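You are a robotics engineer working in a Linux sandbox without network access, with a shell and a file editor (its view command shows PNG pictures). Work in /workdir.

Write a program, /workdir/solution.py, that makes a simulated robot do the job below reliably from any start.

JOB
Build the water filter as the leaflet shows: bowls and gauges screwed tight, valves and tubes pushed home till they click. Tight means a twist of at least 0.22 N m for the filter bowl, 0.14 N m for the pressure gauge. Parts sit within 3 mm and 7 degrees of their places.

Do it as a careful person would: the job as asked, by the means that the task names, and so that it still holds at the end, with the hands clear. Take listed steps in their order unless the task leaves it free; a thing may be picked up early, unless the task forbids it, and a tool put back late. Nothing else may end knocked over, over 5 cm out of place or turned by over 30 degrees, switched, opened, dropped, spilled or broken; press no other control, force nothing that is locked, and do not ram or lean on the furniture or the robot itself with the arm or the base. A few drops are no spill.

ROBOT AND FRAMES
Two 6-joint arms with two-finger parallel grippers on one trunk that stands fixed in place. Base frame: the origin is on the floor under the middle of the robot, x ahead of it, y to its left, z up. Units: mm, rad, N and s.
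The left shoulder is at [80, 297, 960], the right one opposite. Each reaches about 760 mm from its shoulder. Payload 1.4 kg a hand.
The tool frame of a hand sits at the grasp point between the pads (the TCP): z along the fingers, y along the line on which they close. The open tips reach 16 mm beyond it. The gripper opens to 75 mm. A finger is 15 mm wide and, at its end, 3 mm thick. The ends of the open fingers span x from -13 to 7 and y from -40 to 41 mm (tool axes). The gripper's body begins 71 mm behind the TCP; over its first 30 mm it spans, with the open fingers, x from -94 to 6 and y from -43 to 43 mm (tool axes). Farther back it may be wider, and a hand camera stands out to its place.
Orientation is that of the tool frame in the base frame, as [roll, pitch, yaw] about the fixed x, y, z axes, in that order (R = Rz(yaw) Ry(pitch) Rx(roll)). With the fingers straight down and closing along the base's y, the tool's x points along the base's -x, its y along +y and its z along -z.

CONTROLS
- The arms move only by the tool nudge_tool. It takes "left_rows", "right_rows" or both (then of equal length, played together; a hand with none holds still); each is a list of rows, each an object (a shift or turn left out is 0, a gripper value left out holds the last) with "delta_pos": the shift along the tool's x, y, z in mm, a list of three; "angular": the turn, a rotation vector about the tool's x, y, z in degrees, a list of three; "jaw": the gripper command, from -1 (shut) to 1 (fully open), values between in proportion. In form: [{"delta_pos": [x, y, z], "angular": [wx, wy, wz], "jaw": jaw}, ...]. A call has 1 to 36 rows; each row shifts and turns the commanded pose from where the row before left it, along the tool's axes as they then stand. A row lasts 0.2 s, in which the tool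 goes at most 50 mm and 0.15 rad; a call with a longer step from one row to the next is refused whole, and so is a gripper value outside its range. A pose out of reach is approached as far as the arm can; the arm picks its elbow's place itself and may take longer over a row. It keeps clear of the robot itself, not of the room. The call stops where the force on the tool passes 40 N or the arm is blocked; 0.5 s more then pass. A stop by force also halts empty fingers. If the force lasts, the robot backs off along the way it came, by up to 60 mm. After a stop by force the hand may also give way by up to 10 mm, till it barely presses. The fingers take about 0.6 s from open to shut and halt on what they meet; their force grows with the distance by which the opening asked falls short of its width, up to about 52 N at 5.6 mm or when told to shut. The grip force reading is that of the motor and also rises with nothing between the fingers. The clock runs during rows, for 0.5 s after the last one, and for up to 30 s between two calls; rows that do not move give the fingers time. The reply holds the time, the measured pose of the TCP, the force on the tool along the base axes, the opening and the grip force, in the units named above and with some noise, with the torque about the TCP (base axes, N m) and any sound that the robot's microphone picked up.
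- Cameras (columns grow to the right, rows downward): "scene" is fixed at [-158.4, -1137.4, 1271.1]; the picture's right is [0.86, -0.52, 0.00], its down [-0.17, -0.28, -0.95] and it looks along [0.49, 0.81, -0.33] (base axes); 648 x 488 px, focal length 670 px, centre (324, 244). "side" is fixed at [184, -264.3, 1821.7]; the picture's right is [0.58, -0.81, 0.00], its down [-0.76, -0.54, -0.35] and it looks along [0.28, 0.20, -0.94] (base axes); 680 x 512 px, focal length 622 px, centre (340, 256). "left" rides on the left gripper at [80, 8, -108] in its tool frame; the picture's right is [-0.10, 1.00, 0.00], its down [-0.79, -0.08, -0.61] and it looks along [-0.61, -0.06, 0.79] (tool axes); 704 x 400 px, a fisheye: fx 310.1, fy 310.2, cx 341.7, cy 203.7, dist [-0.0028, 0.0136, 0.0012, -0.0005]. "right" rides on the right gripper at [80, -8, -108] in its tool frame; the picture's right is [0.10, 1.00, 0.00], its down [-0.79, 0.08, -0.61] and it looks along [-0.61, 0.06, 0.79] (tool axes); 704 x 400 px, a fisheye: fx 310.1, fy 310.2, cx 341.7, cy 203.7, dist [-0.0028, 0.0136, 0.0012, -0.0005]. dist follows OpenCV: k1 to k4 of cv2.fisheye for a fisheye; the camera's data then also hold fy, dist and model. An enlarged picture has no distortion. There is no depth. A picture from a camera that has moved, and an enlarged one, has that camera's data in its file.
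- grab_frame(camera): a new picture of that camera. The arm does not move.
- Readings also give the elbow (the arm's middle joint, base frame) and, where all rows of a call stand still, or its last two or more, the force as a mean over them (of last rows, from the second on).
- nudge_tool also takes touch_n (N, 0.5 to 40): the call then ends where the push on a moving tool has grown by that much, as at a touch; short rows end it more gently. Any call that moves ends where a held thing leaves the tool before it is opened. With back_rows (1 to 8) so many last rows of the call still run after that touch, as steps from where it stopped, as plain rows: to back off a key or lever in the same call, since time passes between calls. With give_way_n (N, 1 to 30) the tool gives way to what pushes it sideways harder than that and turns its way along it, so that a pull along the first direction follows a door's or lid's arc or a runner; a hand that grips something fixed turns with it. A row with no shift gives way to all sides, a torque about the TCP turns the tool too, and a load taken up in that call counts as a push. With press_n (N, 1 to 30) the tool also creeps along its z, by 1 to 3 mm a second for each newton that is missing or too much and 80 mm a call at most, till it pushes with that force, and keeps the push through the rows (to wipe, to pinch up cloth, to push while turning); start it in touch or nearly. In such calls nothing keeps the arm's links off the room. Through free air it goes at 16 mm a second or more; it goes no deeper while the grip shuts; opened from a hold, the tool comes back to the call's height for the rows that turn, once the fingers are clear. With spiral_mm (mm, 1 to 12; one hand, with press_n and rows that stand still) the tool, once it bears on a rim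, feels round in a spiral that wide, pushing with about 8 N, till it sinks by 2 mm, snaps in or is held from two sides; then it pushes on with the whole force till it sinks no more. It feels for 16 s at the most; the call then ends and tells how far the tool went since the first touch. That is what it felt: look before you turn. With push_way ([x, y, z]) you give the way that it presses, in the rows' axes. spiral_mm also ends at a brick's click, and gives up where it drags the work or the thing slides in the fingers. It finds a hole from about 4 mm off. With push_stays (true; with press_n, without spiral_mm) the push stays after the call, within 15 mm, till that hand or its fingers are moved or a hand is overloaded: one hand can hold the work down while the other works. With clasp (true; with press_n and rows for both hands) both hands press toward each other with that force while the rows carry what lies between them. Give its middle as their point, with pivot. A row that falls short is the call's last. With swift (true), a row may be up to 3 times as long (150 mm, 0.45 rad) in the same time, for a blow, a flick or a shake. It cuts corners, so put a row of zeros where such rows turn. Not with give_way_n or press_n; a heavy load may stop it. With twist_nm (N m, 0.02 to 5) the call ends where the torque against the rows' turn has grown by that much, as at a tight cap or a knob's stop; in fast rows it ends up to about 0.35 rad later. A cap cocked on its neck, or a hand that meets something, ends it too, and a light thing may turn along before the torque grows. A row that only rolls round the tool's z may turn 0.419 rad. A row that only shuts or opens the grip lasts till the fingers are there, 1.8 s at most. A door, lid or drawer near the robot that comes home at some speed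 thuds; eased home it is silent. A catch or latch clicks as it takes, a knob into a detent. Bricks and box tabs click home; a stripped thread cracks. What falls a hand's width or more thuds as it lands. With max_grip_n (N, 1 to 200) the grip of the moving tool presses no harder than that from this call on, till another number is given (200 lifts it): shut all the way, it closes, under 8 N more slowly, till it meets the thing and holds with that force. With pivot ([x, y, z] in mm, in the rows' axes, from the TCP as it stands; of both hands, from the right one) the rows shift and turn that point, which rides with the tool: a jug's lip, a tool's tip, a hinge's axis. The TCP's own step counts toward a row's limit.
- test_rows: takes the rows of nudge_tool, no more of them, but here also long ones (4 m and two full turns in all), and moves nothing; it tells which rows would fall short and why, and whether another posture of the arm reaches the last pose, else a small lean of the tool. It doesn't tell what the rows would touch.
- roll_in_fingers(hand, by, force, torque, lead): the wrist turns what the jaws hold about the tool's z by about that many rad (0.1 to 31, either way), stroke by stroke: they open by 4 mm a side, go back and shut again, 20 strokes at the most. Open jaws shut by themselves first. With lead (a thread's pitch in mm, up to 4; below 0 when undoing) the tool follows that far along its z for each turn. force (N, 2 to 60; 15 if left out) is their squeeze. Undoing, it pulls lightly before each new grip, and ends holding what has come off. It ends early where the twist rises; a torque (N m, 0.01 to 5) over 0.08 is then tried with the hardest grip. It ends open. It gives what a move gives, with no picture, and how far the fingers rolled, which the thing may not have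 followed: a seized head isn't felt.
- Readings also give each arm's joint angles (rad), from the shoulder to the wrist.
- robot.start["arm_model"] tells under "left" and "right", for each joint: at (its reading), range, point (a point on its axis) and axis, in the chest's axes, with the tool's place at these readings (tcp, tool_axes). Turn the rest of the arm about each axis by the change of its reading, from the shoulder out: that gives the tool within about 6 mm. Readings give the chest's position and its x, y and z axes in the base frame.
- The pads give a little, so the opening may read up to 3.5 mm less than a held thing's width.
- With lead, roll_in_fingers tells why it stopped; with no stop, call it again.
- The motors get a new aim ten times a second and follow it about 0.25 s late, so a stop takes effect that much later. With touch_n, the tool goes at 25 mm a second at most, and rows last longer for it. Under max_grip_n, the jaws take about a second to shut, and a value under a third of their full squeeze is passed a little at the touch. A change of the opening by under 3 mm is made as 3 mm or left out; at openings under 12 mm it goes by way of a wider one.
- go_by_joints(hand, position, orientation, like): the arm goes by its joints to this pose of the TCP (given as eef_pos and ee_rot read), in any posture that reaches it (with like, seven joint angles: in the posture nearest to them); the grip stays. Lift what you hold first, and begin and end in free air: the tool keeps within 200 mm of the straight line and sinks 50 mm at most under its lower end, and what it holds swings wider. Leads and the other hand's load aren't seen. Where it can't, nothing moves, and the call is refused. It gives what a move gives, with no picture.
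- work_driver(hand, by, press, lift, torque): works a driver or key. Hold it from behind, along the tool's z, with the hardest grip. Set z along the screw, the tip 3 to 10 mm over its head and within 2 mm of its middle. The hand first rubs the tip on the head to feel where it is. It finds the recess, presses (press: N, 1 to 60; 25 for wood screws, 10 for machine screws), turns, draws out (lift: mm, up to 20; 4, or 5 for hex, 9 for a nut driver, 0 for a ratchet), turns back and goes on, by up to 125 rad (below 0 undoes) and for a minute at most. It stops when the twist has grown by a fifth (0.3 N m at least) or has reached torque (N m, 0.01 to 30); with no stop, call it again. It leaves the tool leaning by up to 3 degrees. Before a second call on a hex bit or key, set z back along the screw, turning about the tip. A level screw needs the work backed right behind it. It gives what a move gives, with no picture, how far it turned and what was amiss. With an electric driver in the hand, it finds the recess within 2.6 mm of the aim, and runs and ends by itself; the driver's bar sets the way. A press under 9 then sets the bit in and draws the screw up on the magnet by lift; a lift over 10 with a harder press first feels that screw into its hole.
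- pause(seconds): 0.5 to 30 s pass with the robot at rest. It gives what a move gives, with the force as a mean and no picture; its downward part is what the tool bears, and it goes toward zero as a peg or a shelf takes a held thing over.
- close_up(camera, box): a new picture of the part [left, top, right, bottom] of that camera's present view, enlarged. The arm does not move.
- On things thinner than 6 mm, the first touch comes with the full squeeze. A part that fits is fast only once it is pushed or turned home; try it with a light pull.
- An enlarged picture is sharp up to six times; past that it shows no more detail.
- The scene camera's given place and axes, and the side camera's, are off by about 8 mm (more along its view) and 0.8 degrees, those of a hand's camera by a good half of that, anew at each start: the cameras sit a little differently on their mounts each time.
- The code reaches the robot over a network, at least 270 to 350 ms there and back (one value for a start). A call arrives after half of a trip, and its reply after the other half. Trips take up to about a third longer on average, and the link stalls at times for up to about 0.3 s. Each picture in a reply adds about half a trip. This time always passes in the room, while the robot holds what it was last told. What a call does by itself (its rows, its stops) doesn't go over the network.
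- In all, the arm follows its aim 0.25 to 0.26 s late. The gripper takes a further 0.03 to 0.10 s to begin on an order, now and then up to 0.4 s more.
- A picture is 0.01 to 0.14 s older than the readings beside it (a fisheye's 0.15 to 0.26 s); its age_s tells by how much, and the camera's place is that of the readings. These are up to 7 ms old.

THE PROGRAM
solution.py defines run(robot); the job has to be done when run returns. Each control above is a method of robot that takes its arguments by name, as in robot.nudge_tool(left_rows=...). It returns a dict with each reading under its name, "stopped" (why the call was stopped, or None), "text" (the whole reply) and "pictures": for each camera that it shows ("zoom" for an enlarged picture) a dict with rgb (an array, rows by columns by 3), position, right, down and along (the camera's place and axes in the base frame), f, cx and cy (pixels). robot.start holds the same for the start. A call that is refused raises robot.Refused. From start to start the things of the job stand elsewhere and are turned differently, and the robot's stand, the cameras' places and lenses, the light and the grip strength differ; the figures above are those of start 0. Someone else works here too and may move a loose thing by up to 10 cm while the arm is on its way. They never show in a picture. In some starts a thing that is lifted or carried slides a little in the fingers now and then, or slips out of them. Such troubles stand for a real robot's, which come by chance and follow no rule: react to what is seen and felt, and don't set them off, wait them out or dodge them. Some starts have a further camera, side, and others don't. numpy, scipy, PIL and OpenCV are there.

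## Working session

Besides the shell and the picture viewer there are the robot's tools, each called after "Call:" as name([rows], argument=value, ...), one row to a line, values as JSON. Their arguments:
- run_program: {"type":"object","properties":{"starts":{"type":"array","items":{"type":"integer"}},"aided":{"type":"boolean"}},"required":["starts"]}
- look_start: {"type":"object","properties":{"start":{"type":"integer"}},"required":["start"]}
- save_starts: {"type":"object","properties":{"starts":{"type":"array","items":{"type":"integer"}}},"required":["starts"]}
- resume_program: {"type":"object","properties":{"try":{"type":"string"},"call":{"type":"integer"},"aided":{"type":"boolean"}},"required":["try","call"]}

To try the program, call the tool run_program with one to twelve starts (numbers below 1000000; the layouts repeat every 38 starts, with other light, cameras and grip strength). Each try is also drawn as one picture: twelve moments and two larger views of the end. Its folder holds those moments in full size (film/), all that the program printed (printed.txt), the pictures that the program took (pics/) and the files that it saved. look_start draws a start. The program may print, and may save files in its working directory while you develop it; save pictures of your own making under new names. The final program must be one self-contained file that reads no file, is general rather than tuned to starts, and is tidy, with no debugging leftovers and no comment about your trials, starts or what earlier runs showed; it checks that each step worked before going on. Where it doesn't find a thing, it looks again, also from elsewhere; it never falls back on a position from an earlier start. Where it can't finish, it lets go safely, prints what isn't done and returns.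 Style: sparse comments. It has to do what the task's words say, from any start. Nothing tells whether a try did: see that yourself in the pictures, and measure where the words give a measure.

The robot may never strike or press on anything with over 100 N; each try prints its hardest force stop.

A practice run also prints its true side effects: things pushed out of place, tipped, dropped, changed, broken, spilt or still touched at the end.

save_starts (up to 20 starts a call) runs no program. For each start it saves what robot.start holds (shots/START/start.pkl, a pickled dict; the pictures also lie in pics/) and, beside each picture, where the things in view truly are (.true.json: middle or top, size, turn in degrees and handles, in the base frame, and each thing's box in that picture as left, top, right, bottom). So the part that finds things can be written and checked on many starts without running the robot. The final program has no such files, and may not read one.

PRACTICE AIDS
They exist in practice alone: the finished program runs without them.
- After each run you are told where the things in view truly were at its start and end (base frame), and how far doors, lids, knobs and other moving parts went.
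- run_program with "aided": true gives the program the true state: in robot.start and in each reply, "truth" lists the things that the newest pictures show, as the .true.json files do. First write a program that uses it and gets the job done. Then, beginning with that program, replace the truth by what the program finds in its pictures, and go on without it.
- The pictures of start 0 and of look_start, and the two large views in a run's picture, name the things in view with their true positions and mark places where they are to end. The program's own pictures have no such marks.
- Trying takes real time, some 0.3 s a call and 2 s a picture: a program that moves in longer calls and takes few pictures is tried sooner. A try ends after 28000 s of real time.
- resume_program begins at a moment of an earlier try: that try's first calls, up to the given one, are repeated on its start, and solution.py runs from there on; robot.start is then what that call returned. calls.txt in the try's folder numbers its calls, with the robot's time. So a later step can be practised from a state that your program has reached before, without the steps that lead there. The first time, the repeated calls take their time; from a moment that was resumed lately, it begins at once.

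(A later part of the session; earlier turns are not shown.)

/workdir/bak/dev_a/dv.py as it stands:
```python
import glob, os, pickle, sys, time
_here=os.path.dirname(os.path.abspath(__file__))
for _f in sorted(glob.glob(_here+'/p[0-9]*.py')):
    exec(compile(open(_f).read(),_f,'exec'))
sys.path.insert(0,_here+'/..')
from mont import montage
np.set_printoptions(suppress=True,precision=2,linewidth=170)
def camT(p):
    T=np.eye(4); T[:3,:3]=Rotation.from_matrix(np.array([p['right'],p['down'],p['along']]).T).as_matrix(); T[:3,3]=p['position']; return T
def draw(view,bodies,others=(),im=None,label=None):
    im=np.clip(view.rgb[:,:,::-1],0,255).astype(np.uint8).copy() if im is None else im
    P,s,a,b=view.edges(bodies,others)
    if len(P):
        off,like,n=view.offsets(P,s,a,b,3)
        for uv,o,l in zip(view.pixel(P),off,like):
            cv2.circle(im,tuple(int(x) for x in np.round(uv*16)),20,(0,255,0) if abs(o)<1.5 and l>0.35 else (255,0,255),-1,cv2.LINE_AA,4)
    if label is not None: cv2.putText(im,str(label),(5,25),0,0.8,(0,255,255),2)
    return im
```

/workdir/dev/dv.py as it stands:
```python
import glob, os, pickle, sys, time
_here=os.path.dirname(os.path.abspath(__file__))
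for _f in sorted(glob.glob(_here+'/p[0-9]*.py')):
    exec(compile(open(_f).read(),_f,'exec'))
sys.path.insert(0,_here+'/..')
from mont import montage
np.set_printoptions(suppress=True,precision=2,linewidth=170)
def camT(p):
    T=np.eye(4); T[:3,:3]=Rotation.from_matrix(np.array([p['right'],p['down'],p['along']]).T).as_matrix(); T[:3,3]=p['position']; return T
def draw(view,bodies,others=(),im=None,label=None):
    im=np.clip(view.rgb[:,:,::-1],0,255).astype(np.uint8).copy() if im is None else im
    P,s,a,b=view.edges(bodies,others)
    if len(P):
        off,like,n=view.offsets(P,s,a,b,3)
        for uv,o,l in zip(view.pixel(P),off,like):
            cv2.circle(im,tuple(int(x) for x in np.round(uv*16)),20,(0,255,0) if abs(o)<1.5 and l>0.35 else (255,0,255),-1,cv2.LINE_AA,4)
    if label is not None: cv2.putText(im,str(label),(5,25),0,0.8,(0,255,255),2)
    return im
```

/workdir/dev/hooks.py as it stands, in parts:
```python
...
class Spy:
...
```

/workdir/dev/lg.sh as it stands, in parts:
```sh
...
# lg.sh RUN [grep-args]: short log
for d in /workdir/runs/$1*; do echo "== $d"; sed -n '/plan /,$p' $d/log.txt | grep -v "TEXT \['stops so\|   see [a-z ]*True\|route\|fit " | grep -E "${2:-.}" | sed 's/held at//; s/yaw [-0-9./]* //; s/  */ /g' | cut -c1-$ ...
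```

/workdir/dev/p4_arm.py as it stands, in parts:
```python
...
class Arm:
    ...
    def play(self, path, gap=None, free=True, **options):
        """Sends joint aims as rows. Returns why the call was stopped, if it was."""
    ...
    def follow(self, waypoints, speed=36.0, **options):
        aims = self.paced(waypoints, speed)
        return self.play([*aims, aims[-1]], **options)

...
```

Call:
run_program(starts=[38,39,40,41,42,44,45,46,47,48], aided=true)

```text
start 38: the program ran to its end; ended at 970 s after 493 calls; force stops 0; side effects: none; picture: runs/049_start38/film.png
truly, at the start (base frame, mm): bowl gasket middle [415.0, 73.0, 755.0], turned -90.0 degrees; sediment cartridge middle [530.0, 405.0, 782.0], turned 81.0 degrees; bowl gasket middle [415.0, -15.0, 755.0], turned -90.0 degrees; carbon cartridge middle [364.0, 328.0, 782.0], turned 160.0 degrees; bowl gasket middle [415.0, -103.0, 755.0], turned -90.0 degrees; polishing cartridge middle [474.0, 238.0, 782.0], turned -152.0 degrees; filter bowl middle [761.0, -331.0, 767.0], turned 51.0 degrees; filter bowl middle [372.0, -457.0, 767.0], turned 25.0 degrees; filter bowl middle [429.0, -338.0, 767.0], turned -175.0 degrees; pressure gauge middle [401.0, 182.0, 757.0], turned 7.0 degrees; inlet valve middle [576.0, 281.0, 751.0], turned -152.0 degrees; inlet tube middle [492.0, -380.0, 781.0], turned -90.0 degrees; pressure gauge middle [632.0, 356.0, 757.0], turned 103.0 degrees; outlet valve middle [481.0, -471.0, 751.0], turned 135.0 degrees; outlet tube middle [548.0, -380.0, 781.0], turned -90.0 degrees
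truly, at the end (base frame, mm): bowl gasket middle [572.0, 66.0, 773.0], turned -45.0 degrees; sediment cartridge middle [530.0, 405.0, 782.0], turned 81.0 degrees; bowl gasket middle [571.0, -13.0, 785.0], turned -149.0 degrees; carbon cartridge middle [364.0, 328.0, 782.0], turned 160.0 degrees; bowl gasket middle [574.0, -95.0, 773.0], turned -137.0 degrees; polishing cartridge middle [474.0, 238.0, 782.0], turned -152.0 degrees; filter bowl middle [761.0, -331.0, 767.0], turned 51.0 degrees; filter bowl middle [372.0, -457.0, 767.0], turned 25.0 degrees; filter bowl middle [429.0, -338.0, 767.0], turned -175.0 degrees; pressure gauge middle [401.0, 182.0, 757.0], turned 7.0 degrees; inlet valve middle [576.0, 281.0, 751.0], turned -152.0 degrees; inlet tube middle [492.0, -380.0, 781.0], turned -90.0 degrees; pressure gauge middle [632.0, 356.0, 757.0], turned 103.0 degrees; outlet valve middle [481.0, -471.0, 751.0], turned 135.0 degrees; outlet tube middle [548.0, -380.0, 781.0], turned -90.0 degrees; leaflet middle [738.0, -8.0, 873.0], turned -89.0 degrees
Trying again: the hand is held back.
Trying again: no gasket can be taken.

start 39: the program ran to its end; ended at 727 s after 398 calls; force stops 0; side effects: none; picture: runs/049_start39/film.png
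truly, at the start (base frame, mm): bowl gasket middle [415.0, 173.0, 755.0], turned -90.0 degrees; sediment cartridge middle [430.0, 405.0, 782.0], turned 173.0 degrees; bowl gasket middle [415.0, 85.0, 755.0], turned -90.0 degrees; carbon cartridge middle [368.0, 260.0, 782.0], turned -136.0 degrees; bowl gasket middle [415.0, -3.0, 755.0], turned -90.0 degrees; polishing cartridge middle [519.0, 492.0, 782.0], turned -70.0 degrees; filter bowl middle [368.0, -351.0, 767.0], turned 0.0 degrees; filter bowl middle [441.0, -165.0, 767.0], turned -39.0 degrees; filter bowl middle [691.0, -197.0, 767.0], turned 144.0 degrees; pressure gauge middle [446.0, 270.0, 757.0], turned 8.0 degrees; inlet valve middle [371.0, 490.0, 751.0], turned -59.0 degrees; inlet tube middle [492.0, -280.0, 781.0], turned -90.0 degrees; pressure gauge middle [567.0, 399.0, 757.0], turned 127.0 degrees; outlet valve middle [489.0, -42.0, 751.0], turned -2.0 degrees; outlet tube middle [548.0, -280.0, 781.0], turned -90.0 degrees
truly, at the end (base frame, mm): bowl gasket middle [573.0, 165.0, 773.0], turned -3.0 degrees; sediment cartridge middle [430.0, 405.0, 782.0], turned 173.0 degrees; bowl gasket middle [573.0, 85.0, 773.0], turned -18.0 degrees; carbon cartridge middle [368.0, 260.0, 782.0], turned -136.0 degrees; bowl gasket middle [571.0, 6.0, 785.0], turned -68.0 degrees; polishing cartridge middle [519.0, 492.0, 782.0], turned -70.0 degrees; filter bowl middle [368.0, -351.0, 767.0], turned 0.0 degrees; filter bowl middle [441.0, -165.0, 767.0], turned -39.0 degrees; filter bowl middle [691.0, -197.0, 767.0], turned 144.0 degrees; pressure gauge middle [446.0, 270.0, 757.0], turned 8.0 degrees; inlet valve middle [371.0, 490.0, 751.0], turned -59.0 degrees; inlet tube middle [492.0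, -280.0, 781.0], turned -90.0 degrees; pressure gauge middle [567.0, 399.0, 757.0], turned 127.0 degrees; outlet valve middle [489.0, -42.0, 751.0], turned -2.0 degrees; outlet tube middle [548.0, -280.0, 781.0], turned -90.0 degrees; leaflet middle [754.0, 85.0, 873.0], turned -90.0 degrees
Trying again: the hand is held back.
Trying again: no gasket can be taken.

start 40: the program ran to its end; ended at 3231 s after 1740 calls; force stops 0; side effects: none; picture: runs/049_start40/film.png
truly, at the start (base frame, mm): bowl gasket middle [365.0, 123.0, 755.0], turned -90.0 degrees; sediment cartridge middle [658.0, 301.0, 782.0], turned 30.0 degrees; bowl gasket middle [365.0, 35.0, 755.0], turned -90.0 degrees; carbon cartridge middle [500.0, 386.0, 782.0], turned -176.0 degrees; bowl gasket middle [365.0, -53.0, 755.0], turned -90.0 degrees; polishing cartridge middle [377.0, 223.0, 782.0], turned -150.0 degrees; filter bowl middle [351.0, -217.0, 767.0], turned 61.0 degrees; filter bowl middle [393.0, -431.0, 767.0], turned -105.0 degrees; filter bowl middle [632.0, -299.0, 767.0], turned -82.0 degrees; pressure gauge middle [578.0, 433.0, 757.0], turned 112.0 degrees; inlet valve middle [316.0, 227.0, 751.0], turned -9.0 degrees; inlet tube middle [442.0, -330.0, 781.0], turned -90.0 degrees; pressure gauge middle [550.0, 298.0, 757.0], turned 110.0 degrees; outlet valve middle [328.0, -411.0, 751.0], turned 19.0 degrees; outlet tube middle [498.0, -330.0, 781.0], turned -90.0 degrees
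truly, at the end (base frame, mm): bowl gasket middle [523.0, 115.0, 773.0], turned -120.0 degrees; sediment cartridge middle [523.0, 115.0, 832.0], turned 30.0 degrees; bowl gasket middle [523.0, 35.0, 773.0], turned -30.0 degrees; carbon cartridge middle [523.0, 35.0, 832.0], turned -176.0 degrees; bowl gasket middle [523.0, -45.0, 773.0], turned -151.0 degrees; polishing cartridge middle [522.0, -45.0, 832.0], turned 165.0 degrees; filter bowl middle [523.0, 115.0, 839.0], turned 83.0 degrees; filter bowl middle [523.0, -45.0, 840.0], turned 162.0 degrees; filter bowl middle [523.0, 35.0, 839.0], turned 139.0 degrees; pressure gauge middle [544.0, 183.0, 787.0], turned 51.0 degrees; inlet valve middle [478.0, 183.0, 798.0], turned -90.0 degrees; inlet tube middle [482.0, 183.0, 842.0], turned -76.0 degrees; pressure gauge middle [544.0, -113.0, 787.0], turned 155.0 degrees; outlet valve middle [478.0, -113.0, 798.0], turned -90.0 degrees; outlet tube middle [482.0, -113.0, 842.0], turned -59.0 degrees
Trying again: the gauge is not as it was.
Trying again: the gauge does not go in.
Trying again: the hand is held back.
The water filter is built.

start 41: the program ran to its end; ended at 1338 s after 774 calls; force stops 2, the hardest at 40 N; side effects: none; picture: runs/049_start41/film.png
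truly, at the start (base frame, mm): bowl gasket middle [365.0, 73.0, 755.0], turned -90.0 degrees; sediment cartridge middle [477.0, 387.0, 782.0], turned -14.0 degrees; bowl gasket middle [365.0, -15.0, 755.0], turned -90.0 degrees; carbon cartridge middle [409.0, 202.0, 782.0], turned -73.0 degrees; bowl gasket middle [365.0, -103.0, 755.0], turned -90.0 degrees; polishing cartridge middle [301.0, 312.0, 782.0], turned 3.0 degrees; filter bowl middle [361.0, -469.0, 767.0], turned 143.0 degrees; filter bowl middle [324.0, -341.0, 767.0], turned -166.0 degrees; filter bowl middle [539.0, -248.0, 767.0], turned 163.0 degrees; pressure gauge middle [551.0, 189.0, 757.0], turned -168.0 degrees; inlet valve middle [327.0, 213.0, 751.0], turned -163.0 degrees; inlet tube middle [442.0, -380.0, 781.0], turned -90.0 degrees; pressure gauge middle [356.0, 412.0, 757.0], turned 0.0 degrees; outlet valve middle [370.0, -205.0, 751.0], turned -128.0 degrees; outlet tube middle [498.0, -380.0, 781.0], turned -90.0 degrees
truly, at the end (base frame, mm): bowl gasket middle [520.0, 67.0, 786.0], turned -23.0 degrees; sediment cartridge middle [477.0, 387.0, 782.0], turned -14.0 degrees; bowl gasket middle [518.0, -19.0, 786.0], turned -140.0 degrees; carbon cartridge middle [409.0, 202.0, 782.0], turned -73.0 degrees; bowl gasket middle [523.0, -95.0, 773.0], turned 105.0 degrees; polishing cartridge middle [301.0, 312.0, 782.0], turned 3.0 degrees; filter bowl middle [361.0, -469.0, 767.0], turned 143.0 degrees; filter bowl middle [324.0, -341.0, 767.0], turned -166.0 degrees; filter bowl middle [539.0, -248.0, 767.0], turned 163.0 degrees; pressure gauge middle [551.0, 189.0, 757.0], turned -168.0 degrees; inlet valve middle [327.0, 213.0, 751.0], turned -163.0 degrees; inlet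 tube middle [442.0, -380.0, 781.0], turned -90.0 degrees; pressure gauge middle [356.0, 412.0, 757.0], turned 0.0 degrees; outlet valve middle [370.0, -205.0, 751.0], turned -128.0 degrees; outlet tube middle [498.0, -380.0, 781.0], turned -90.0 degrees; leaflet middle [704.0, -15.0, 873.0], turned -90.0 degrees
Trying again: the gasket is not in its seat.
Trying again: the gasket slipped out of the fingers.
Trying again: the gasket slipped out of the fingers.
Trying again: the hand is held back.
Trying again: the arm met something on its way.
Trying again: the gasket is not as it was.
Trying again: the gasket slipped out of the fingers.

start 42: the program ran to its end; ended at 3017 s after 1622 calls; force stops 1, the hardest at 40 N; side effects: none; picture: runs/049_start42/film.png
truly, at the start (base frame, mm): bowl gasket middle [365.0, -27.0, 755.0], turned -90.0 degrees; sediment cartridge middle [496.0, 327.0, 782.0], turned -36.0 degrees; bowl gasket middle [365.0, -115.0, 755.0], turned -90.0 degrees; carbon cartridge middle [438.0, 226.0, 782.0], turned 125.0 degrees; bowl gasket middle [365.0, -203.0, 755.0], turned -90.0 degrees; polishing cartridge middle [572.0, 187.0, 782.0], turned -152.0 degrees; filter bowl middle [303.0, -347.0, 767.0], turned 29.0 degrees; filter bowl middle [706.0, -436.0, 767.0], turned -85.0 degrees; filter bowl middle [547.0, -388.0, 767.0], turned 15.0 degrees; pressure gauge middle [479.0, 121.0, 757.0], turned 8.0 degrees; inlet valve middle [354.0, 76.0, 751.0], turned -114.0 degrees; inlet tube middle [442.0, -480.0, 781.0], turned -90.0 degrees; pressure gauge middle [307.0, 192.0, 757.0], turned -63.0 degrees; outlet valve middle [431.0, -313.0, 751.0], turned 22.0 degrees; outlet tube middle [498.0,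 -480.0, 781.0], turned -90.0 degrees
truly, at the end (base frame, mm): bowl gasket middle [523.0, -35.0, 773.0], turned -153.0 degrees; sediment cartridge middle [523.0, -35.0, 832.0], turned -95.0 degrees; bowl gasket middle [523.0, -115.0, 773.0], turned -61.0 degrees; carbon cartridge middle [523.0, -115.0, 832.0], turned 79.0 degrees; bowl gasket middle [523.0, -196.0, 773.0], turned -66.0 degrees; polishing cartridge middle [523.0, -195.0, 832.0], turned -99.0 degrees; filter bowl middle [523.0, -115.0, 840.0], turned -176.0 degrees; filter bowl middle [523.0, -195.0, 839.0], turned -176.0 degrees; filter bowl middle [523.0, -35.0, 840.0], turned 127.0 degrees; pressure gauge middle [544.0, 33.0, 787.0], turned -68.0 degrees; inlet valve middle [478.0, 33.0, 798.0], turned -90.0 degrees; inlet tube middle [482.0, 33.0, 842.0], turned -76.0 degrees; pressure gauge middle [544.0, -263.0, 787.0], turned -63.0 degrees; outlet valve middle [478.0, -263.0, 798.0], turned -90.0 degrees; outlet tube middle [482.0, -263.0, 842.0], turned -90.0 degrees
Trying again: the gasket is not in its seat.
Trying again: the gasket slipped out of the fingers.
The water filter is built.

start 44: the program ran to its end; ended at 2836 s after 1562 calls; force stops 0; side effects: none; picture: runs/049_start44/film.png
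truly, at the start (base frame, mm): bowl gasket middle [415.0, -27.0, 755.0], turned -90.0 degrees; sediment cartridge middle [694.0, 180.0, 782.0], turned -81.0 degrees; bowl gasket middle [415.0, -115.0, 755.0], turned -90.0 degrees; carbon cartridge middle [599.0, 138.0, 782.0], turned 45.0 degrees; bowl gasket middle [415.0, -203.0, 755.0], turned -90.0 degrees; polishing cartridge middle [481.0, -16.0, 782.0], turned 107.0 degrees; filter bowl middle [444.0, -387.0, 767.0], turned 50.0 degrees; filter bowl middle [692.0, -404.0, 767.0], turned -93.0 degrees; filter bowl middle [338.0, -291.0, 767.0], turned 67.0 degrees; pressure gauge middle [490.0, 104.0, 757.0], turned 116.0 degrees; inlet valve middle [537.0, 208.0, 751.0], turned -48.0 degrees; inlet tube middle [492.0, -480.0, 781.0], turned -90.0 degrees; pressure gauge middle [414.0, 172.0, 757.0], turned -76.0 degrees; outlet valve middle [414.0, -526.0, 751.0], turned -138.0 degrees; outlet tube middle [548.0, -480.0, 781.0], turned -90.0 degrees
truly, at the end (base frame, mm): bowl gasket middle [574.0, -35.0, 773.0], turned -43.0 degrees; sediment cartridge middle [573.0, -36.0, 832.0], turned -140.0 degrees; bowl gasket middle [574.0, -115.0, 773.0], turned -166.0 degrees; carbon cartridge middle [573.0, -115.0, 832.0], turned 74.0 degrees; bowl gasket middle [573.0, -195.0, 773.0], turned -154.0 degrees; polishing cartridge middle [573.0, -195.0, 832.0], turned 107.0 degrees; filter bowl middle [573.0, -115.0, 840.0], turned -174.0 degrees; filter bowl middle [573.0, -195.0, 840.0], turned 166.0 degrees; filter bowl middle [573.0, -35.0, 839.0], turned -167.0 degrees; pressure gauge middle [415.0, 106.0, 760.0], turned 92.0 degrees; inlet valve middle [537.0, 208.0, 751.0], turned -48.0 degrees;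 inlet tube middle [492.0, -480.0, 781.0], turned -90.0 degrees; pressure gauge middle [594.0, -263.0, 787.0], turned -17.0 degrees; outlet valve middle [414.0, -526.0, 751.0], turned -138.0 degrees; outlet tube middle [548.0, -480.0, 781.0], turned -90.0 degrees; leaflet middle [744.0, -96.0, 873.0], turned -90.0 degrees
Trying again: the gasket slipped out of the fingers.
Trying again: the gasket slipped out of the fingers.
Trying again: the gasket slipped out of the fingers.
Trying again: the gasket slipped out of the fingers.
Trying again: the carbon cartridge is not as it was.
Trying again: the carbon cartridge is not as it was.
Trying again: the gauge is not as it was.
Trying again: no gauge can be taken.

start 45: the program ran to its end; ended at 3339 s after 1734 calls; force stops 0; side effects: none; picture: runs/049_start45/film.png
truly, at the start (base frame, mm): bowl gasket middle [415.0, -27.0, 755.0], turned -90.0 degrees; sediment cartridge middle [410.0, 288.0, 782.0], turned 60.0 degrees; bowl gasket middle [415.0, -115.0, 755.0], turned -90.0 degrees; carbon cartridge middle [524.0, 335.0, 782.0], turned -158.0 degrees; bowl gasket middle [415.0, -203.0, 755.0], turned -90.0 degrees; polishing cartridge middle [490.0, 143.0, 782.0], turned -36.0 degrees; filter bowl middle [552.0, -557.0, 767.0], turned 136.0 degrees; filter bowl middle [733.0, -458.0, 767.0], turned -7.0 degrees; filter bowl middle [409.0, -325.0, 767.0], turned -119.0 degrees; pressure gauge middle [664.0, 250.0, 757.0], turned 129.0 degrees; inlet valve middle [424.0, 55.0, 751.0], turned -126.0 degrees; inlet tube middle [492.0, -480.0, 781.0], turned -90.0 degrees; pressure gauge middle [323.0, 221.0, 757.0], turned -59.0 degrees; outlet valve middle [394.0, -509.0,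 751.0], turned -26.0 degrees; outlet tube middle [548.0, -480.0, 781.0], turned -90.0 degrees
truly, at the end (base frame, mm): bowl gasket middle [573.0, -34.0, 773.0], turned -158.0 degrees; sediment cartridge middle [573.0, -35.0, 832.0], turned -15.0 degrees; bowl gasket middle [573.0, -115.0, 773.0], turned -165.0 degrees; carbon cartridge middle [574.0, -115.0, 832.0], turned -178.0 degrees; bowl gasket middle [573.0, -195.0, 773.0], turned -150.0 degrees; polishing cartridge middle [573.0, -195.0, 832.0], turned -67.0 degrees; filter bowl middle [573.0, -195.0, 840.0], turned -100.0 degrees; filter bowl middle [573.0, -115.0, 839.0], turned -142.0 degrees; filter bowl middle [573.0, -35.0, 839.0], turned -170.0 degrees; pressure gauge middle [594.0, 33.0, 787.0], turned 50.0 degrees; inlet valve middle [528.0, 33.0, 798.0], turned -90.0 degrees; inlet tube middle [532.0, 33.0, 842.0], turned -77.0 degrees; pressure gauge middle [594.0, -263.0, 787.0], turned -63.0 degrees; outlet valve middle [528.0, -263.0, 798.0], turned -90.0 degrees; outlet tube middle [532.0, -263.0, 842.0], turned -88.0 degrees
Trying again: the bowl slipped out of the fingers.
The water filter is built.

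start 46: the program ran to its end; ended at 3029 s after 1664 calls; force stops 0; side effects: none; picture: runs/049_start46/film.png
truly, at the start (base frame, mm): bowl gasket middle [415.0, -27.0, 755.0], turned -90.0 degrees; sediment cartridge middle [749.0, 152.0, 782.0], turned -134.0 degrees; bowl gasket middle [415.0, -115.0, 755.0], turned -90.0 degrees; carbon cartridge middle [486.0, -98.0, 782.0], turned 34.0 degrees; bowl gasket middle [415.0, -203.0, 755.0], turned -90.0 degrees; polishing cartridge middle [403.0, 251.0, 782.0], turned -63.0 degrees; filter bowl middle [376.0, -311.0, 767.0], turned 5.0 degrees; filter bowl middle [500.0, -366.0, 767.0], turned 68.0 degrees; filter bowl middle [647.0, -377.0, 767.0], turned -10.0 degrees; pressure gauge middle [451.0, 47.0, 757.0], turned 174.0 degrees; inlet valve middle [326.0, 223.0, 751.0], turned 114.0 degrees; inlet tube middle [492.0, -480.0, 781.0], turned -90.0 degrees; pressure gauge middle [544.0, 333.0, 757.0], turned 116.0 degrees; outlet valve middle [379.0, -486.0, 751.0], turned 87.0 degrees; outlet tube middle [548.0, -480.0, 781.0], turned -90.0 degrees; leaflet middle [754.0, -115.0, 873.0], turned -90.0 degrees
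truly, at the end (base frame, mm): bowl gasket middle [573.0, -35.0, 773.0], turned -152.0 degrees; sediment cartridge middle [572.0, -35.0, 832.0], turned -116.0 degrees; bowl gasket middle [573.0, -115.0, 773.0], turned -122.0 degrees; carbon cartridge middle [573.0, -115.0, 832.0], turned 28.0 degrees; bowl gasket middle [572.0, -195.0, 773.0], turned -139.0 degrees; polishing cartridge middle [572.0, -195.0, 832.0], turned -108.0 degrees; filter bowl middle [573.0, -35.0, 839.0], turned -172.0 degrees; filter bowl middle [573.0, -195.0, 839.0], turned 173.0 degrees; filter bowl middle [573.0, -115.0, 839.0], turned 62.0 degrees; pressure gauge middle [594.0, 33.0, 787.0], turned 83.0 degrees; inlet valve middle [326.0, 223.0, 751.0], turned 114.0 degrees; inlet tube middle [492.0, -480.0, 781.0], turned -90.0 degrees; pressure gauge middle [639.0, -241.0, 758.0], turned 109.0 degrees; outlet valve middle [379.0, -486.0, 751.0], turned 87.0 degrees; outlet tube middle [548.0, -480.0, 781.0], turned -90.0 degrees
Trying again: the part could not be lined up.
Trying again: the bowl slipped out of the fingers.
Trying again: the gauge slipped out of the fingers.
Trying again: no gauge can be taken.

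start 47: the program ran to its end; ended at 1186 s after 601 calls; force stops 0; side effects: none; picture: runs/049_start47/film.png
truly, at the start (base frame, mm): bowl gasket middle [415.0, 123.0, 755.0], turned -90.0 degrees; sediment cartridge middle [547.0, 271.0, 782.0], turned 92.0 degrees; bowl gasket middle [415.0, 35.0, 755.0], turned -90.0 degrees; carbon cartridge middle [418.0, 222.0, 782.0], turned 2.0 degrees; bowl gasket middle [415.0, -53.0, 755.0], turned -90.0 degrees; polishing cartridge middle [664.0, 442.0, 782.0], turned -134.0 degrees; filter bowl middle [550.0, -217.0, 767.0], turned -24.0 degrees; filter bowl middle [688.0, -281.0, 767.0], turned 64.0 degrees; filter bowl middle [399.0, -422.0, 767.0], turned -133.0 degrees; pressure gauge middle [584.0, 375.0, 757.0], turned 19.0 degrees; inlet valve middle [710.0, 326.0, 751.0], turned -92.0 degrees; inlet tube middle [492.0, -330.0, 781.0], turned -90.0 degrees; pressure gauge middle [449.0, 359.0, 757.0], turned 1.0 degrees; outlet valve middle [484.0, -42.0, 751.0], turned -173.0 degrees; outlet tube middle [548.0, -330.0, 781.0], turned -90.0 degrees
truly, at the end (base frame, mm): bowl gasket middle [568.0, 118.0, 786.0], turned -6.0 degrees; sediment cartridge middle [547.0, 271.0, 782.0], turned 92.0 degrees; bowl gasket middle [571.0, 35.0, 785.0], turned -24.0 degrees; carbon cartridge middle [418.0, 222.0, 782.0], turned 2.0 degrees; bowl gasket middle [572.0, -45.0, 785.0], turned -167.0 degrees; polishing cartridge middle [664.0, 442.0, 782.0], turned -134.0 degrees; filter bowl middle [550.0, -217.0, 767.0], turned -24.0 degrees; filter bowl middle [688.0, -281.0, 767.0], turned 64.0 degrees; filter bowl middle [399.0, -422.0, 767.0], turned -133.0 degrees; pressure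 gauge middle [584.0, 375.0, 757.0], turned 19.0 degrees; inlet valve middle [710.0, 326.0, 751.0], turned -92.0 degrees; inlet tube middle [492.0, -330.0, 781.0], turned -90.0 degrees; pressure gauge middle [449.0, 359.0, 757.0], turned 1.0 degrees; outlet valve middle [484.0, -42.0, 751.0], turned -173.0 degrees; outlet tube middle [548.0, -330.0, 781.0], turned -90.0 degrees; leaflet middle [754.0, 35.0, 873.0], turned -90.0 degrees
Trying again: the hand is held back.
Trying again: the hand is held back.
Trying again: the hand is held back.
Trying again: no gasket can be taken.

start 48: the program ran to its end; ended at 2981 s after 1571 calls; force stops 0; side effects: none; picture: runs/049_start48/film.png
truly, at the start (base frame, mm): bowl gasket middle [415.0, 73.0, 755.0], turned -90.0 degrees; sediment cartridge middle [467.0, 189.0, 782.0], turned -72.0 degrees; bowl gasket middle [415.0, -15.0, 755.0], turned -90.0 degrees; carbon cartridge middle [438.0, 269.0, 782.0], turned -159.0 degrees; bowl gasket middle [415.0, -103.0, 755.0], turned -90.0 degrees; polishing cartridge middle [508.0, 269.0, 782.0], turned -126.0 degrees; filter bowl middle [675.0, -309.0, 767.0], turned 146.0 degrees; filter bowl middle [417.0, -200.0, 767.0], turned 15.0 degrees; filter bowl middle [545.0, -308.0, 767.0], turned -20.0 degrees; pressure gauge middle [602.0, 305.0, 757.0], turned 74.0 degrees; inlet valve middle [574.0, 469.0, 751.0], turned -99.0 degrees; inlet tube middle [492.0, -380.0, 781.0], turned -90.0 degrees; pressure gauge middle [736.0, 283.0, 757.0], turned -166.0 degrees; outlet valve middle [386.0, -303.0, 751.0], turned -98.0 degrees; outlet tube middle [548.0, -380.0, 781.0], turned -90.0 degrees
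truly, at the end (base frame, mm): bowl gasket middle [573.0, 65.0, 773.0], turned -40.0 degrees; sediment cartridge middle [573.0, 65.0, 832.0], turned -100.0 degrees; bowl gasket middle [573.0, -15.0, 773.0], turned -152.0 degrees; carbon cartridge middle [572.0, -15.0, 832.0], turned 171.0 degrees; bowl gasket middle [573.0, -95.0, 773.0], turned -166.0 degrees; polishing cartridge middle [572.0, -95.0, 832.0], turned -160.0 degrees; filter bowl middle [573.0, -15.0, 839.0], turned -170.0 degrees; filter bowl middle [573.0, 65.0, 839.0], turned 177.0 degrees; filter bowl middle [573.0, -95.0, 839.0], turned 157.0 degrees; pressure gauge middle [594.0, 133.0, 787.0], turned 0.0 degrees; inlet valve middle [528.0, 133.0, 798.0], turned -90.0 degrees; inlet tube middle [532.0, 133.0, 842.0], turned -44.0 degrees; pressure gauge middle [594.0, -163.0, 787.0], turned 164.0 degrees; outlet valve middle [528.0, -163.0, 798.0], turned -90.0 degrees; outlet tube middle [532.0, -163.0, 842.0], turned -89.0 degrees
Trying again: the hand is held back.
Trying again: the bowl does not come up.
Trying again: the hand was stopped while turning the bowl.
The water filter is built.
```

```bash
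cd /workdir; for s in 38 39 47; do echo "=== $s"; grep -n -B14 -A3 "TROUBLE Trouble the hand is held" runs/049_start$s/log.txt | grep -v "TEXT" | sed 's/held at//; s/yaw [-0-9./]* //; s/  */ /g' | cut -c1-170 | head -22; done
```

```text
=== 38
31-[ 103 234s] check gasket True [0. 0. 0. 0. 0. 0.] TRUE [ 7. 81. 33.] tilt 0 want [ 8.5 80. 33. ]
32-[ 103 235s] plan gasket at [-149. -1. 15.] c5.7 right h3 t25 90 seat 1.7s
33-[ 107 247s] see gasket True (array([-149.7, -88.1, 14.9]), 'err [ 0.3 -0.1 -0.1] tilt 0.4/0')
34-[ 107 247s] see gasket True (array([-149.5, -0.1, 15.4]), 'err [ 0.5 -0.1 0.4] tilt 0.3/0')
35-[ 110 252s] see gasket True (array([-150.1, 0.3, 15.4]), 'err [-0.1 0.3 0.4] tilt 0.4/0')
36-[ 111 254s] see gasket True (array([-150.1, 0.3, 15.5]), 'err [-0.1 0.3 0.5] tilt 0.5/0')
37-[ 116 262s] grip F [-3.5 -2.8 2.6] M [ 0.05 -0.01 0.1 ] gap 31.8 grip 4.9
38-[ 117 265s] route 3 0.2s
39-[ 122 278s] see_held 1.0 [ 8.1 -3. 52.3] lean [0.1 0.4] err [ 0.1 0. -0.7] tilt 0.4/1
40-[ 129 289s] see_held 0.9931506849315068 [ 9.4 0.7 57. ] lean [-2.4 -1.1] err [ 0.3 0.6 -1. ] tilt 2.6/3
41-[ 138 303s] hover 8 calls tol 1.5 left [-0.6 -0.1 -0.4] el 0.59
42-[ 139 305s] see_held 1.0 [ 5.1 -2.1 53. ] lean [-0.4 -0.2] err [ 1. -0.1 -1. ] tilt 0.5/1
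43-[ 149 319s] hover 10 calls tol 1.5 left [-3.5 -1.9 -5.2] el 0.63
44-[ 151 323s] see_held 0.9929577464788732 [ 5.1 -1.7 48.7] lean [-4.9 -3. ] err [ 0.9 0.2 -1.3] tilt 5.7/6
45:[ 153 331s] TROUBLE Trouble the hand is held back
46-[ 156 337s] STOP nudge_tool stopped in row 7 (right hand): the held thing left the tool; the commanded pose is now the measured one
47-[ 256 566s] plan gasket at [-150. -88. 15.] c4.4 right h3 t20 75 seat 1.9s
48-[ 260 578s] see gasket True (array([-150.2, -89.3, 14.8]), 'err [-0.2 -1.3 -0.2] tilt 0.3/0')
=== 39
48-[ 144 300s] lower to 7.0 got [-1.6 1. 8.2] F [ 1.6 -0.5 1.8] M [0.02 0.04 0.04] gap 55.4 grip 9.2
49-[ 149 307s] check gasket True [0. 0. 0. 0. 0. 0.] TRUE [ 8. 0. 33.] tilt 0 want [ 8.5 0. 33. ]
50-[ 149 309s] plan gasket at [-151. -89. 15.] c7.5 left h3 t25 270 seat 1.8s
51-[ 152 316s] see bowl True (array([-123.6, -250.1, 26.9]), 'err [ 1.2 -0.6 -0.2] tilt 91.9/91')
52-[ 152 317s] see outlet valve True (array([ -70.6, -127.9, 9. ]), 'err [-1.6 -0.3 2.1] tilt 89.9/90')
53-[ 152 317s] see gasket True (array([-149.2, -88.8, 14.9]), 'err [ 0.8 -0.8 -0.1] tilt 0.2/0')
54-[ 156 323s] see gasket True (array([-149.3, -89.7, 15.1]), 'err [ 0.7 -1.7 0.1] tilt 0.4/0')
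55-[ 157 327s] see gasket True (array([-149.3, -89.8, 15.1]), 'err [ 0.7 -1.8 0.1] tilt 0.4/0')
56-[ 169 338s] hover 9 calls tol 1.2 left [ 0. 0.4 -0.4] el 1.63
57-[ 171 343s] grip F [ 2.8 -2. 0.5] M [-0.03 0.04 -0.06] gap 34.7 grip 4.6
58-[ 172 345s] route 3 0.2s
59-[ 178 361s] see_held 0.9710144927536232 [ 8.3 -76.9 51.9] lean [ 0.2 -0.3] err [ 0.3 0.1 -1.1] tilt 0.3/0
60-[ 188 375s] hover 10 calls tol 1.5 left [ 3.5 -2.5 5.7] el 0.70
61-[ 190 378s] see_held 0.96 [ 13.1 -84.4 57.8] lean [-7.8 4. ] err [ 0.6 -0.2 -1.3] tilt 8.8/9
62:[ 192 383s] TROUBLE Trouble the hand is held back
63-[ 194 387s] STOP nudge_tool stopped in row 8 (left hand): the held thing left the tool; the commanded pose is now the measured one
64-[ 286 587s] route 3 0.4s
65-[ 296 610s] TROUBLE Trouble no gasket can be taken
=== 47
17-[ 76 163s] plan gasket at [-150. 88. 15.] c4.7 left h3 t20 247 seat 2.9s
18-[ 80 173s] see gasket True (array([-149.4, -1.6, 15.2]), 'err [ 0.6 -1.6 0.2] tilt 0.4/0')
19-[ 80 174s] see carbon cartridge True (array([-147.5, 184.7, 45.5]), 'err [-0.5 -2.3 3.5] tilt 0.4/0')
20-[ 80 174s] see gasket True (array([-149.7, 87. , 15.3]), 'err [ 0.3 -1. 0.3] tilt 0.2/0')
21-[ 83 181s] see gasket True (array([-148.7, 86.4, 15.4]), 'err [ 1.3 -1.6 0.4] tilt 0.5/0')
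22-[ 85 184s] see gasket True (array([-148.9, 86.2, 15.4]), 'err [ 1.1 -1.8 0.4] tilt 0.5/0')
23-[ 93 191s] hover 6 calls tol 1.2 left [-0.1 -0.1 -0.3] el 1.73
24-[ 95 196s] grip F [ 4.9 -1.1 0.3] M [ 0.06 -0.03 0.01] gap 37.9 grip 4.4
25-[ 96 199s] route 3 0.4s
26-[ 102 213s] see_held 0.9787234042553191 [ 8.2 82.5 48. ] lean [-0.1 0. ] err [ 0.2 -0.5 -1. ] tilt 0.2/1
27-[ 107 222s] see_held 0.9864864864864865 [ 7.7 80.1 55. ] lean [ 0.1 -0.1] err [ 0.7 0.1 -1. ] tilt 0.2/0
28-[ 117 236s] hover 10 calls tol 0.8 left [ 4.3 -1.8 5.7] el 0.86
29-[ 118 238s] lower to 12.0 got [-0.9 -0. 12.1] F [ 2.6 -1.5 2. ] M [0.05 0.02 0.04] gap 55.3 grip 4.8
30-[ 121 244s] see_held 0.8294573643410853 [ 8.6 80.1 39.9] lean [-15.5 4.8] err [ 0.8 0.3 -1.2] tilt 16.4/17
31:[ 124 254s] TROUBLE Trouble the hand is held back
32-[ 126 256s] STOP nudge_tool stopped in row 3 (left hand): the held thing left the tool; the commanded pose is now the measured one
33-[ 214 443s] see inlet tube True (array([ -49.7, -448.2, 6.4]), 'err [ 23.3 -83.2 -34.6] tilt 90.1/0')
34-[ 226 468s] see inlet tube True (array([ -72.7, -367.4, 41. ]), 'err [ 0.3 -2.4 0. ] tilt 0.7/0')
35-[ 229 476s] plan gasket at [-149. -2. 15.] c5.9 left h3 t25 255 seat 2.0s
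36-[ 233 487s] see gasket True (array([-148.3, -88.6, 15.6]), 'err [ 1.7 -0.6 0.6] tilt 0.5/0')
37-[ 233 487s] see outlet valve True (array([-83.5, -76.6, 9.4]), 'err [4.5 0.8 2.5] tilt 90.0/90')
38-[ 233 487s] see gasket True (array([-148.7, -0.2, 15.3]), 'err [ 1.3 -0.2 0.3] tilt 0.4/0')
```

```bash
cd /workdir; f(){ awk -v a=$2 -v b=$3 '$1>=a && $1<=b' runs/$1/trace.txt | sed 's/  */ /g; s/\[ /[/g; s/M \[[^]]*\]//; s/room.*q \[/q [/' | cut -c1-230; }; f 049_start47 96 126; echo; f 049_start39 172 194
```

```text
96 l follow<line<lift 7 at [-149. 90.2 52.9] moved [-2.6 1.1 27.2 0.2 0.5 -0. ] short [2. -0.1 4. -0.1 -0.2 0.1] F [0. -1.1 -3.6]  gap 37.0 grip 2.2 q [-0.42 0.66 1.7 0.78 -0.35 -1.54]
97 l follow<travel<bring 20 at [1. 79.8 88.3] moved [150. -10.4 35.4 0.7 -0.2 97. ] short [3.4 1.2 -0.7 0.4 -0.3 1. ] F [-2.2 0.3 1.8]  gap 37.0 grip 2.5 q [-0.35 1.02 0.9 0.86 0.03 0.08]
98 l creep<hover<settle 2 at [6.1 80.8 87.7] moved [5.1 1. -0.6 -0.1 -0.5 0.4] short [-2.6 2. -0.3 0.4 0.5 0.6] F [-10.7 3.4 -1. ]  gap 37.0 grip 2.0 q [-0.35 1.04 0.88 0.86 0.03 0.09]
99 l follow<line<settle 5 at [8.6 82. 69.8] moved [2.5 1.2 -17.9 0.4 -0.5 0.6] short [-1.3 1.7 -1.4 0.3 0.2 0.4] F [-4.3 1.7 2.5]  gap 54.7 grip 7.0 q [-0.35 1.06 0.92 0.8 0.05 0.09]
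100 l creep<hover<settle 2 at [6.1 83. 67.1] moved [-2.5 1. -2.6 0.2 0.5 -0. ] short [1. 0.7 1.1 0.1 -0.4 0.5] F [8.2 -3.1 1.2]  gap 55.2 grip 10.0 q [-0.35 1.06 0.93 0.8 0.05 0.09]
103 l follow<line<settle 3 at [7.7 80.1 75.8] moved [2.8 -3.2 10.4 -0. -0.1 -0.5] short [-4. 1. -1.7 0.1 0.6 -0.5] F [-9.7 4.5 -0.1]  gap 55.2 grip 9.7 q [-0.36 1.06 0.87 0.84 0.04 0.09]
104 l creep<hover<settle 2 at [3.8 81.4 71.9] moved [-3.9 1.3 -3.9 0.3 0.8 0. ] short [-0.2 -1.1 1.8 -0.1 0. -0.7] F [5. -1.8 0.6]  gap 55.2 grip 10.3 q [-0.36 1.06 0.88 0.85 0.05 0.09]
105 l creep<hover<settle 2 at [5.1 80.8 73.3] moved [1.3 -0.6 1.4 -0.1 -0.2 -0. ] short [-0.7 -0.7 1.4 -0. 0. -0.7] F [-6.5 3.3 0.2]  gap 55.2 grip 9.8 q [-0.36 1.07 0.88 0.85 0.04 0.09]
108 l creep<hover<enter 2 at [5.4 80.3 73.7] moved [0.8 -0.6 1.3 -0. -0.1 -0.1] short [-0.4 -0.7 -0.3 0. 0.1 -0.7] F [-6.4 2.6 -0.5]  gap 55.2 grip 9.6 q [-0.36 1.07 0.88 0.85 0.04 0.09]
109 l creep<hover<enter 2 at [3.1 81.2 69.7] moved [-2.3 0.8 -4. 0.2 0.4 -0.2] short [1.4 -1.9 0.7 -0.1 -0. -0.6] F [3.3 -1. 1.1]  gap 55.2 grip 9.6 q [-0.36 1.07 0.89 0.84 0.04 0.09]
110 l creep<hover<enter 2 at [7.6 79.4 70.7] moved [4.5 -1.8 0.9 -0.3 -0.7 0. ] short [-2. -0.4 -0.4 0.1 0.5 -0.6] F [-10.6 3.7 0.7]  gap 55.2 grip 10.0 q [-0.36 1.08 0.87 0.84 0.04 0.09]
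111 l creep<hover<enter 2 at [3.6 81. 66.4] moved [-4.1 1.6 -4.3 0.3 0.8 -0. ] short [0.8 -1. 2.6 -0.1 -0. -0.5] F [9.1 -4. -0.5]  gap 55.2 grip 9.6 q [-0.36 1.08 0.89 0.84 0.04 0.09]
112 l creep<hover<enter 2 at [7.7 79.2 71.8] moved [4.1 -1.8 5.4 -0.3 -0.8 -0. ] short [-2.3 -0.4 -0.5 0.1 0.4 -0.5] F [-4.3 1.9 0.5]  gap 55.2 grip 9.7 q [-0.36 1.08 0.86 0.84 0.04 0.09]
113 l creep<hover<enter 2 at [2.8 81.5 65.8] moved [-4.9 2.3 -6. 0.4 0.9 -0.1] short [0.7 -1.7 3. -0.2 -0. -0.4] F [9.8 -4.3 -0.3]  gap 55.2 grip 9.4 q [-0.35 1.07 0.89 0.84 0.04 0.09]
114 l creep<hover<enter 2 at [2.9 81.5 66.6] moved [0.2 0.1 0.9 0. -0. -0.1] short [2.4 -1.7 4.2 -0.3 -0.4 -0.3] F [8.8 -3.7 -0.8]  gap 55.2 grip 9.4 q [-0.36 1.07 0.89 0.84 0.04 0.08]
115 l creep<hover<enter 2 at [8.2 79.7 72.2] moved [5.3 -1.8 5.6 -0.4 -1. 0.1] short [-1.1 -0.1 0.9 -0.1 0.3 -0.4] F [-7.9 2.4 -0.4]  gap 55.2 grip 9.6 q [-0.36 1.07 0.87 0.84 0.05 0.09]
116 l creep<hover<enter 2 at [2.1 81.9 66.3] moved [-6.1 2.2 -5.9 0.4 1.2 -0.1] short [3. -1.7 4.3 -0.4 -0.4 -0.3] F [10.4 -3.7 -0.1]  gap 55.2 grip 9.3 q [-0.36 1.07 0.89 0.84 0.04 0.08]
117 l creep<hover<enter 2 at [9.4 79.1 75. ] moved [7.3 -2.8 8.7 -0.5 -1.4 0. ] short [-1.9 0.2 -1.5 0. 0.5 -0.3] F [-10.9 3.4 0.5]  gap 55.2 grip 9.6 q [-0.36 1.07 0.86 0.85 0.04 0.09]
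118 l creep<lower<enter 2 at [4.8 80.8 59.5] moved [-4.7 1.6 -15.5 0.5 1.6 -0. ] short [-1.5 -0.1 -1. 0.1 0.4 -0.3] F [2.6 -1.5 2. ]  gap 55.3 grip 4.8 q [-0.35 1.1 0.86 0.84 0.04 0.09]
119 l relax<enter<fit_gasket 2 at [5. 81. 57.9] moved [0.2 0.2 -1.6 -0. -0.2 0.1] short [-0.3 0.2 1. -0. 0.2 -0. ] F [1.3 -0.8 -0.1]  gap 55.3 grip 5.3 q [-0.36 1.1 0.87 0.83 0.05 0.09]
122 l follow<line<enter 5 at [2.7 81.9 71.2] moved [-1.9 0.6 13.9 0.2 0.6 -0.2] short [1. 0.2 3.1 -0.1 -0.4 0.2] F [1.9 -0.7 -2.6]  gap 55.3 grip 4.6 q [-0.36 1.09 0.84 0.89 0.04 0.09]
123 l follow<line<settle 16 at [-17.6 86.7 69.3] moved [-20.3 4.8 -2. 2.5 8.8 -0.3] short [-21.8 7.6 -2.9 2. 6.8 0.1] F [-4.9 1.8 1.6]  gap 55.2 grip 3.8 q [-0.35 1.24 0.54 1.2 0.03 0.08]
124 l relax<ease<settle 2 at [-18.5 88.3 70.1] moved [-0.8 1.5 0.8 0.2 0.5 0.1] short [0.8 -1.8 -0.8 -0.2 -0.5 -0.1] F [3.6 -1. 2.6]  gap 55.0 grip 3.6 q [-0.35 1.25 0.51 1.22 0.03 0.08]
125 l relax<withdraw<attempt 2 at [-20.7 90.5 65.9] moved [-2.3 2.2 -4.1 0.2 0.6 0.1] short [1.9 -2. 3.6 -0.1 -0.6 -0.1] F [11.2 -3.9 0.4]  gap 54.9 grip 3.1 q [-0.35 1.25 0.53 1.21 0.03 0.08]
126 l follow<line<lift 8 at [-40.8 98. 68. ] moved [-20.1 7.5 2.1 1.8 4.8 0. ] short [18.8 -6.3 28.1 -1.7 -4.5 0. ] F [8.5 -3.2 -1.1]  gap 44.4 grip 0.0 q [-0.35 1.26 0.52 1.31 0.03 0.08]

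172 l follow<line<lift 6 at [-150.9 -83.2 51.8] moved [-2.1 2.1 27.6 0.4 0.5 0.1] short [2.3 -0.2 3.3 -0.2 -0.3 0.1] F [1.6 -0.3 -2.8]  gap 34.7 grip 5.0 q [-0.67 0.72 1.6 0.48 -0.34 -0.89]
173 l follow<travel<bring 16 at [1.8 -78.8 85.3] moved [152.7 4.4 33.5 0.3 -0.2 59.6] short [3.4 -1.7 1.6 -0.1 -0.9 0.7] F [1.9 -0.6 0.9]  gap 34.7 grip 4.7 q [-0.54 1.15 0.66 0.82 0.01 -0.02]
174 l follow<line<settle 5 at [6.9 -79.3 68.7] moved [5.1 -0.5 -16.7 0. -1.2 0.4] short [-0.8 2.2 -1.6 0.3 0.2 0.5] F [2.8 -0.8 1.1]  gap 54.7 grip 10.4 q [-0.54 1.16 0.71 0.74 0.02 -0.02]
175 l creep<hover<settle 2 at [4.5 -77. 63.2] moved [-2.5 2.3 -5.5 0.4 0.7 0. ] short [2. -0.1 4. -0.1 -0.7 0.5] F [9.5 -5.9 -1.3]  gap 55.4 grip 9.5 q [-0.54 1.17 0.72 0.74 0.02 -0.02]
176 l creep<hover<settle 2 at [4.5 -76.2 65.3] moved [-0. 0.9 2.1 0. -0.1 0.1] short [2.9 0.2 4.8 -0.3 -0.8 0.5] F [10.9 -6.4 -1.8]  gap 55.4 grip 10.0 q [-0.54 1.16 0.72 0.74 0.02 -0.02]
179 l creep<hover<settle 2 at [3.5 -74.5 66.2] moved [-1.9 0.8 1.7 -0.1 -0.2 -0.1] short [3.1 -1.5 5.3 -0.2 -0.7 0.3] F [10.4 -6.1 -1.3]  gap 55.4 grip 9.7 q [-0.54 1.14 0.75 0.73 0.02 -0.02]
180 l creep<hover<settle 2 at [9.3 -77.7 73.6] moved [5.8 -3.3 7.5 -0.7 -1.2 0.1] short [0.1 0.5 1.3 0.1 -0.1 0.3] F [-7.1 3.7 0. ]  gap 54.7 grip 10.1 q [-0.54 1.15 0.72 0.73 0.02 -0.02]
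181 l creep<hover<settle 2 at [4.1 -76.5 66.2] moved [-5.1 1.2 -7.5 0.7 1.1 -0. ] short [2.3 -1.1 4.9 -0.2 -0.7 0.1] F [-0.2 0.3 -1.5]  gap 55.4 grip 8.9 q [-0.55 1.15 0.73 0.73 0.02 -0.02]
182 l creep<hover<settle 2 at [10.1 -80.4 75.4] moved [6. -3.9 9.2 -0.9 -1.4 -0.1] short [-3.1 1.6 -2.7 0.5 0.5 0.2] F [-9.2 6.1 -0.6]  gap 55.4 grip 8.7 q [-0.55 1.15 0.7 0.73 0.02 -0.02]
183 l creep<hover<settle 2 at [7. -78.1 69.3] moved [-3.2 2.3 -6.1 0.6 0.7 0.1] short [-4.1 1.4 -2.2 0.5 0.7 0.1] F [-7.8 4.3 0.3]  gap 55.4 grip 8.8 q [-0.55 1.15 0.72 0.73 0.02 -0.02]
184 l creep<hover<settle 2 at [4.1 -77.2 66.1] moved [-2.8 0.9 -3.1 0.4 0.5 -0. ] short [-1.9 0.4 0.8 0.1 0.3 0.1] F [5. -4. -0.5]  gap 55.4 grip 8.8 q [-0.55 1.15 0.73 0.73 0.02 -0.02]
185 l creep<hover<settle 2 at [4. -77.2 66.2] moved [-0.2 -0. 0.1 -0. -0. -0. ] short [-1.4 -0.2 1.5 0.1 0.2 0. ] F [-3.7 3. -1.9]  gap 55.4 grip 8.5 q [-0.55 1.15 0.74 0.73 0.02 -0.02]
186 l creep<hover<settle 2 at [7.3 -79.8 72.1] moved [3.4 -2.5 5.9 -0.4 -0.6 -0.1] short [-3.2 1.6 -1.5 0.2 0.4 0.2] F [1.6 -1. 1.1]  gap 55.4 grip 8.3 q [-0.55 1.16 0.71 0.74 0.02 -0.02]
187 l creep<hover<settle 2 at [2. -76.5 64.1] moved [-5.3 3.3 -8. 0.7 1.1 -0. ] short [0.3 -0.8 3.5 -0.3 -0.3 0.1] F [10.8 -6.9 -0.2]  gap 55.4 grip 8.5 q [-0.55 1.15 0.73 0.74 0.02 -0.02]
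188 l creep<hover<settle 2 at [8.7 -80.6 74.5] moved [6.7 -4.2 10.4 -0.9 -1.5 -0. ] short [-3.7 1.9 -3.1 0.3 0.7 0.2] F [-9.6 6.4 1.1]  gap 55.4 grip 9.1 q [-0.55 1.15 0.7 0.74 0.02 -0.02]
191 l follow<line<settle 12 at [-7. -75.7 69.8] moved [-16.4 6.7 -6.3 2.8 5.5 -0.4] short [-8.2 4.5 0.3 1.3 2.9 -0.5] F [10. -6.4 -1.4]  gap 55.4 grip 9.2 q [-0.55 1.25 0.51 0.94 0.01 -0.02]
192 l relax<ease<settle 2 at [-5.9 -76.1 73.6] moved [1.1 -0.4 3.8 -0. -0.2 0.1] short [-1.4 -0. -3.8 -0. 0.2 -0.2] F [-8.8 4. -1.9]  gap 55.4 grip 8.4 q [-0.55 1.26 0.48 0.96 0.02 -0.02]
193 l relax<withdraw<attempt 2 at [-6.8 -75.6 70.1] moved [-0.9 0.5 -3.5 0.1 0.2 -0.1] short [0.4 -0.1 2.2 -0. -0.1 0.1] F [8.7 -5.1 -0.4]  gap 55.4 grip 9.0 q [-0.55 1.26 0.49 0.95 0.02 -0.02]
194 l follow<line<lift 8 at [-20.2 -66. 96.1] moved [-13.4 9.5 26. 1.4 2.2 0.2] short [9.9 -7.6 3. -1.2 -1.9 -0.2] F [6.8 -5.1 -0.6]  gap 29.9 grip 0.0 q [-0.54 1.21 0.48 1.06 0.02 -0.02]
```

```bash
cd /workdir; cat > solution.py <<'F'
import sys
sys.path.insert(0,'/workdir/dev')
from hooks import *
def run(robot):
    r=Spy(robot); b=Job(r); a=b.arms[0]; rng=np.random.default_rng(1); out=[]
    for q0 in ([0.5,0.75,0.88,1.15,0.04,0.09],):
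        a.follow([np.array(q0)])
        for rows,tail in ((1,1),(4,1),(10,1),(1,4),(1,0)):
            for k in range(36):
                size=rng.choice([0.1,0.2,0.35,0.6])*DEG
                ch=np.zeros(6); j=rng.choice([0,1,2,2]); ch[j]=size*rng.choice([-1,1])
                c0,qb=a.command.copy(),a.q.copy()
                a.play([a.command+ch*min(i/rows,1) for i in range(1,rows+1+tail)],free=False)
                out.append((rows,tail,j,ch,c0,qb,a.q.copy(),a.reply['left_contact_force']))
    pickle.dump(out,open('steps.pkl','wb'))
F
```

```text
(no output)
```

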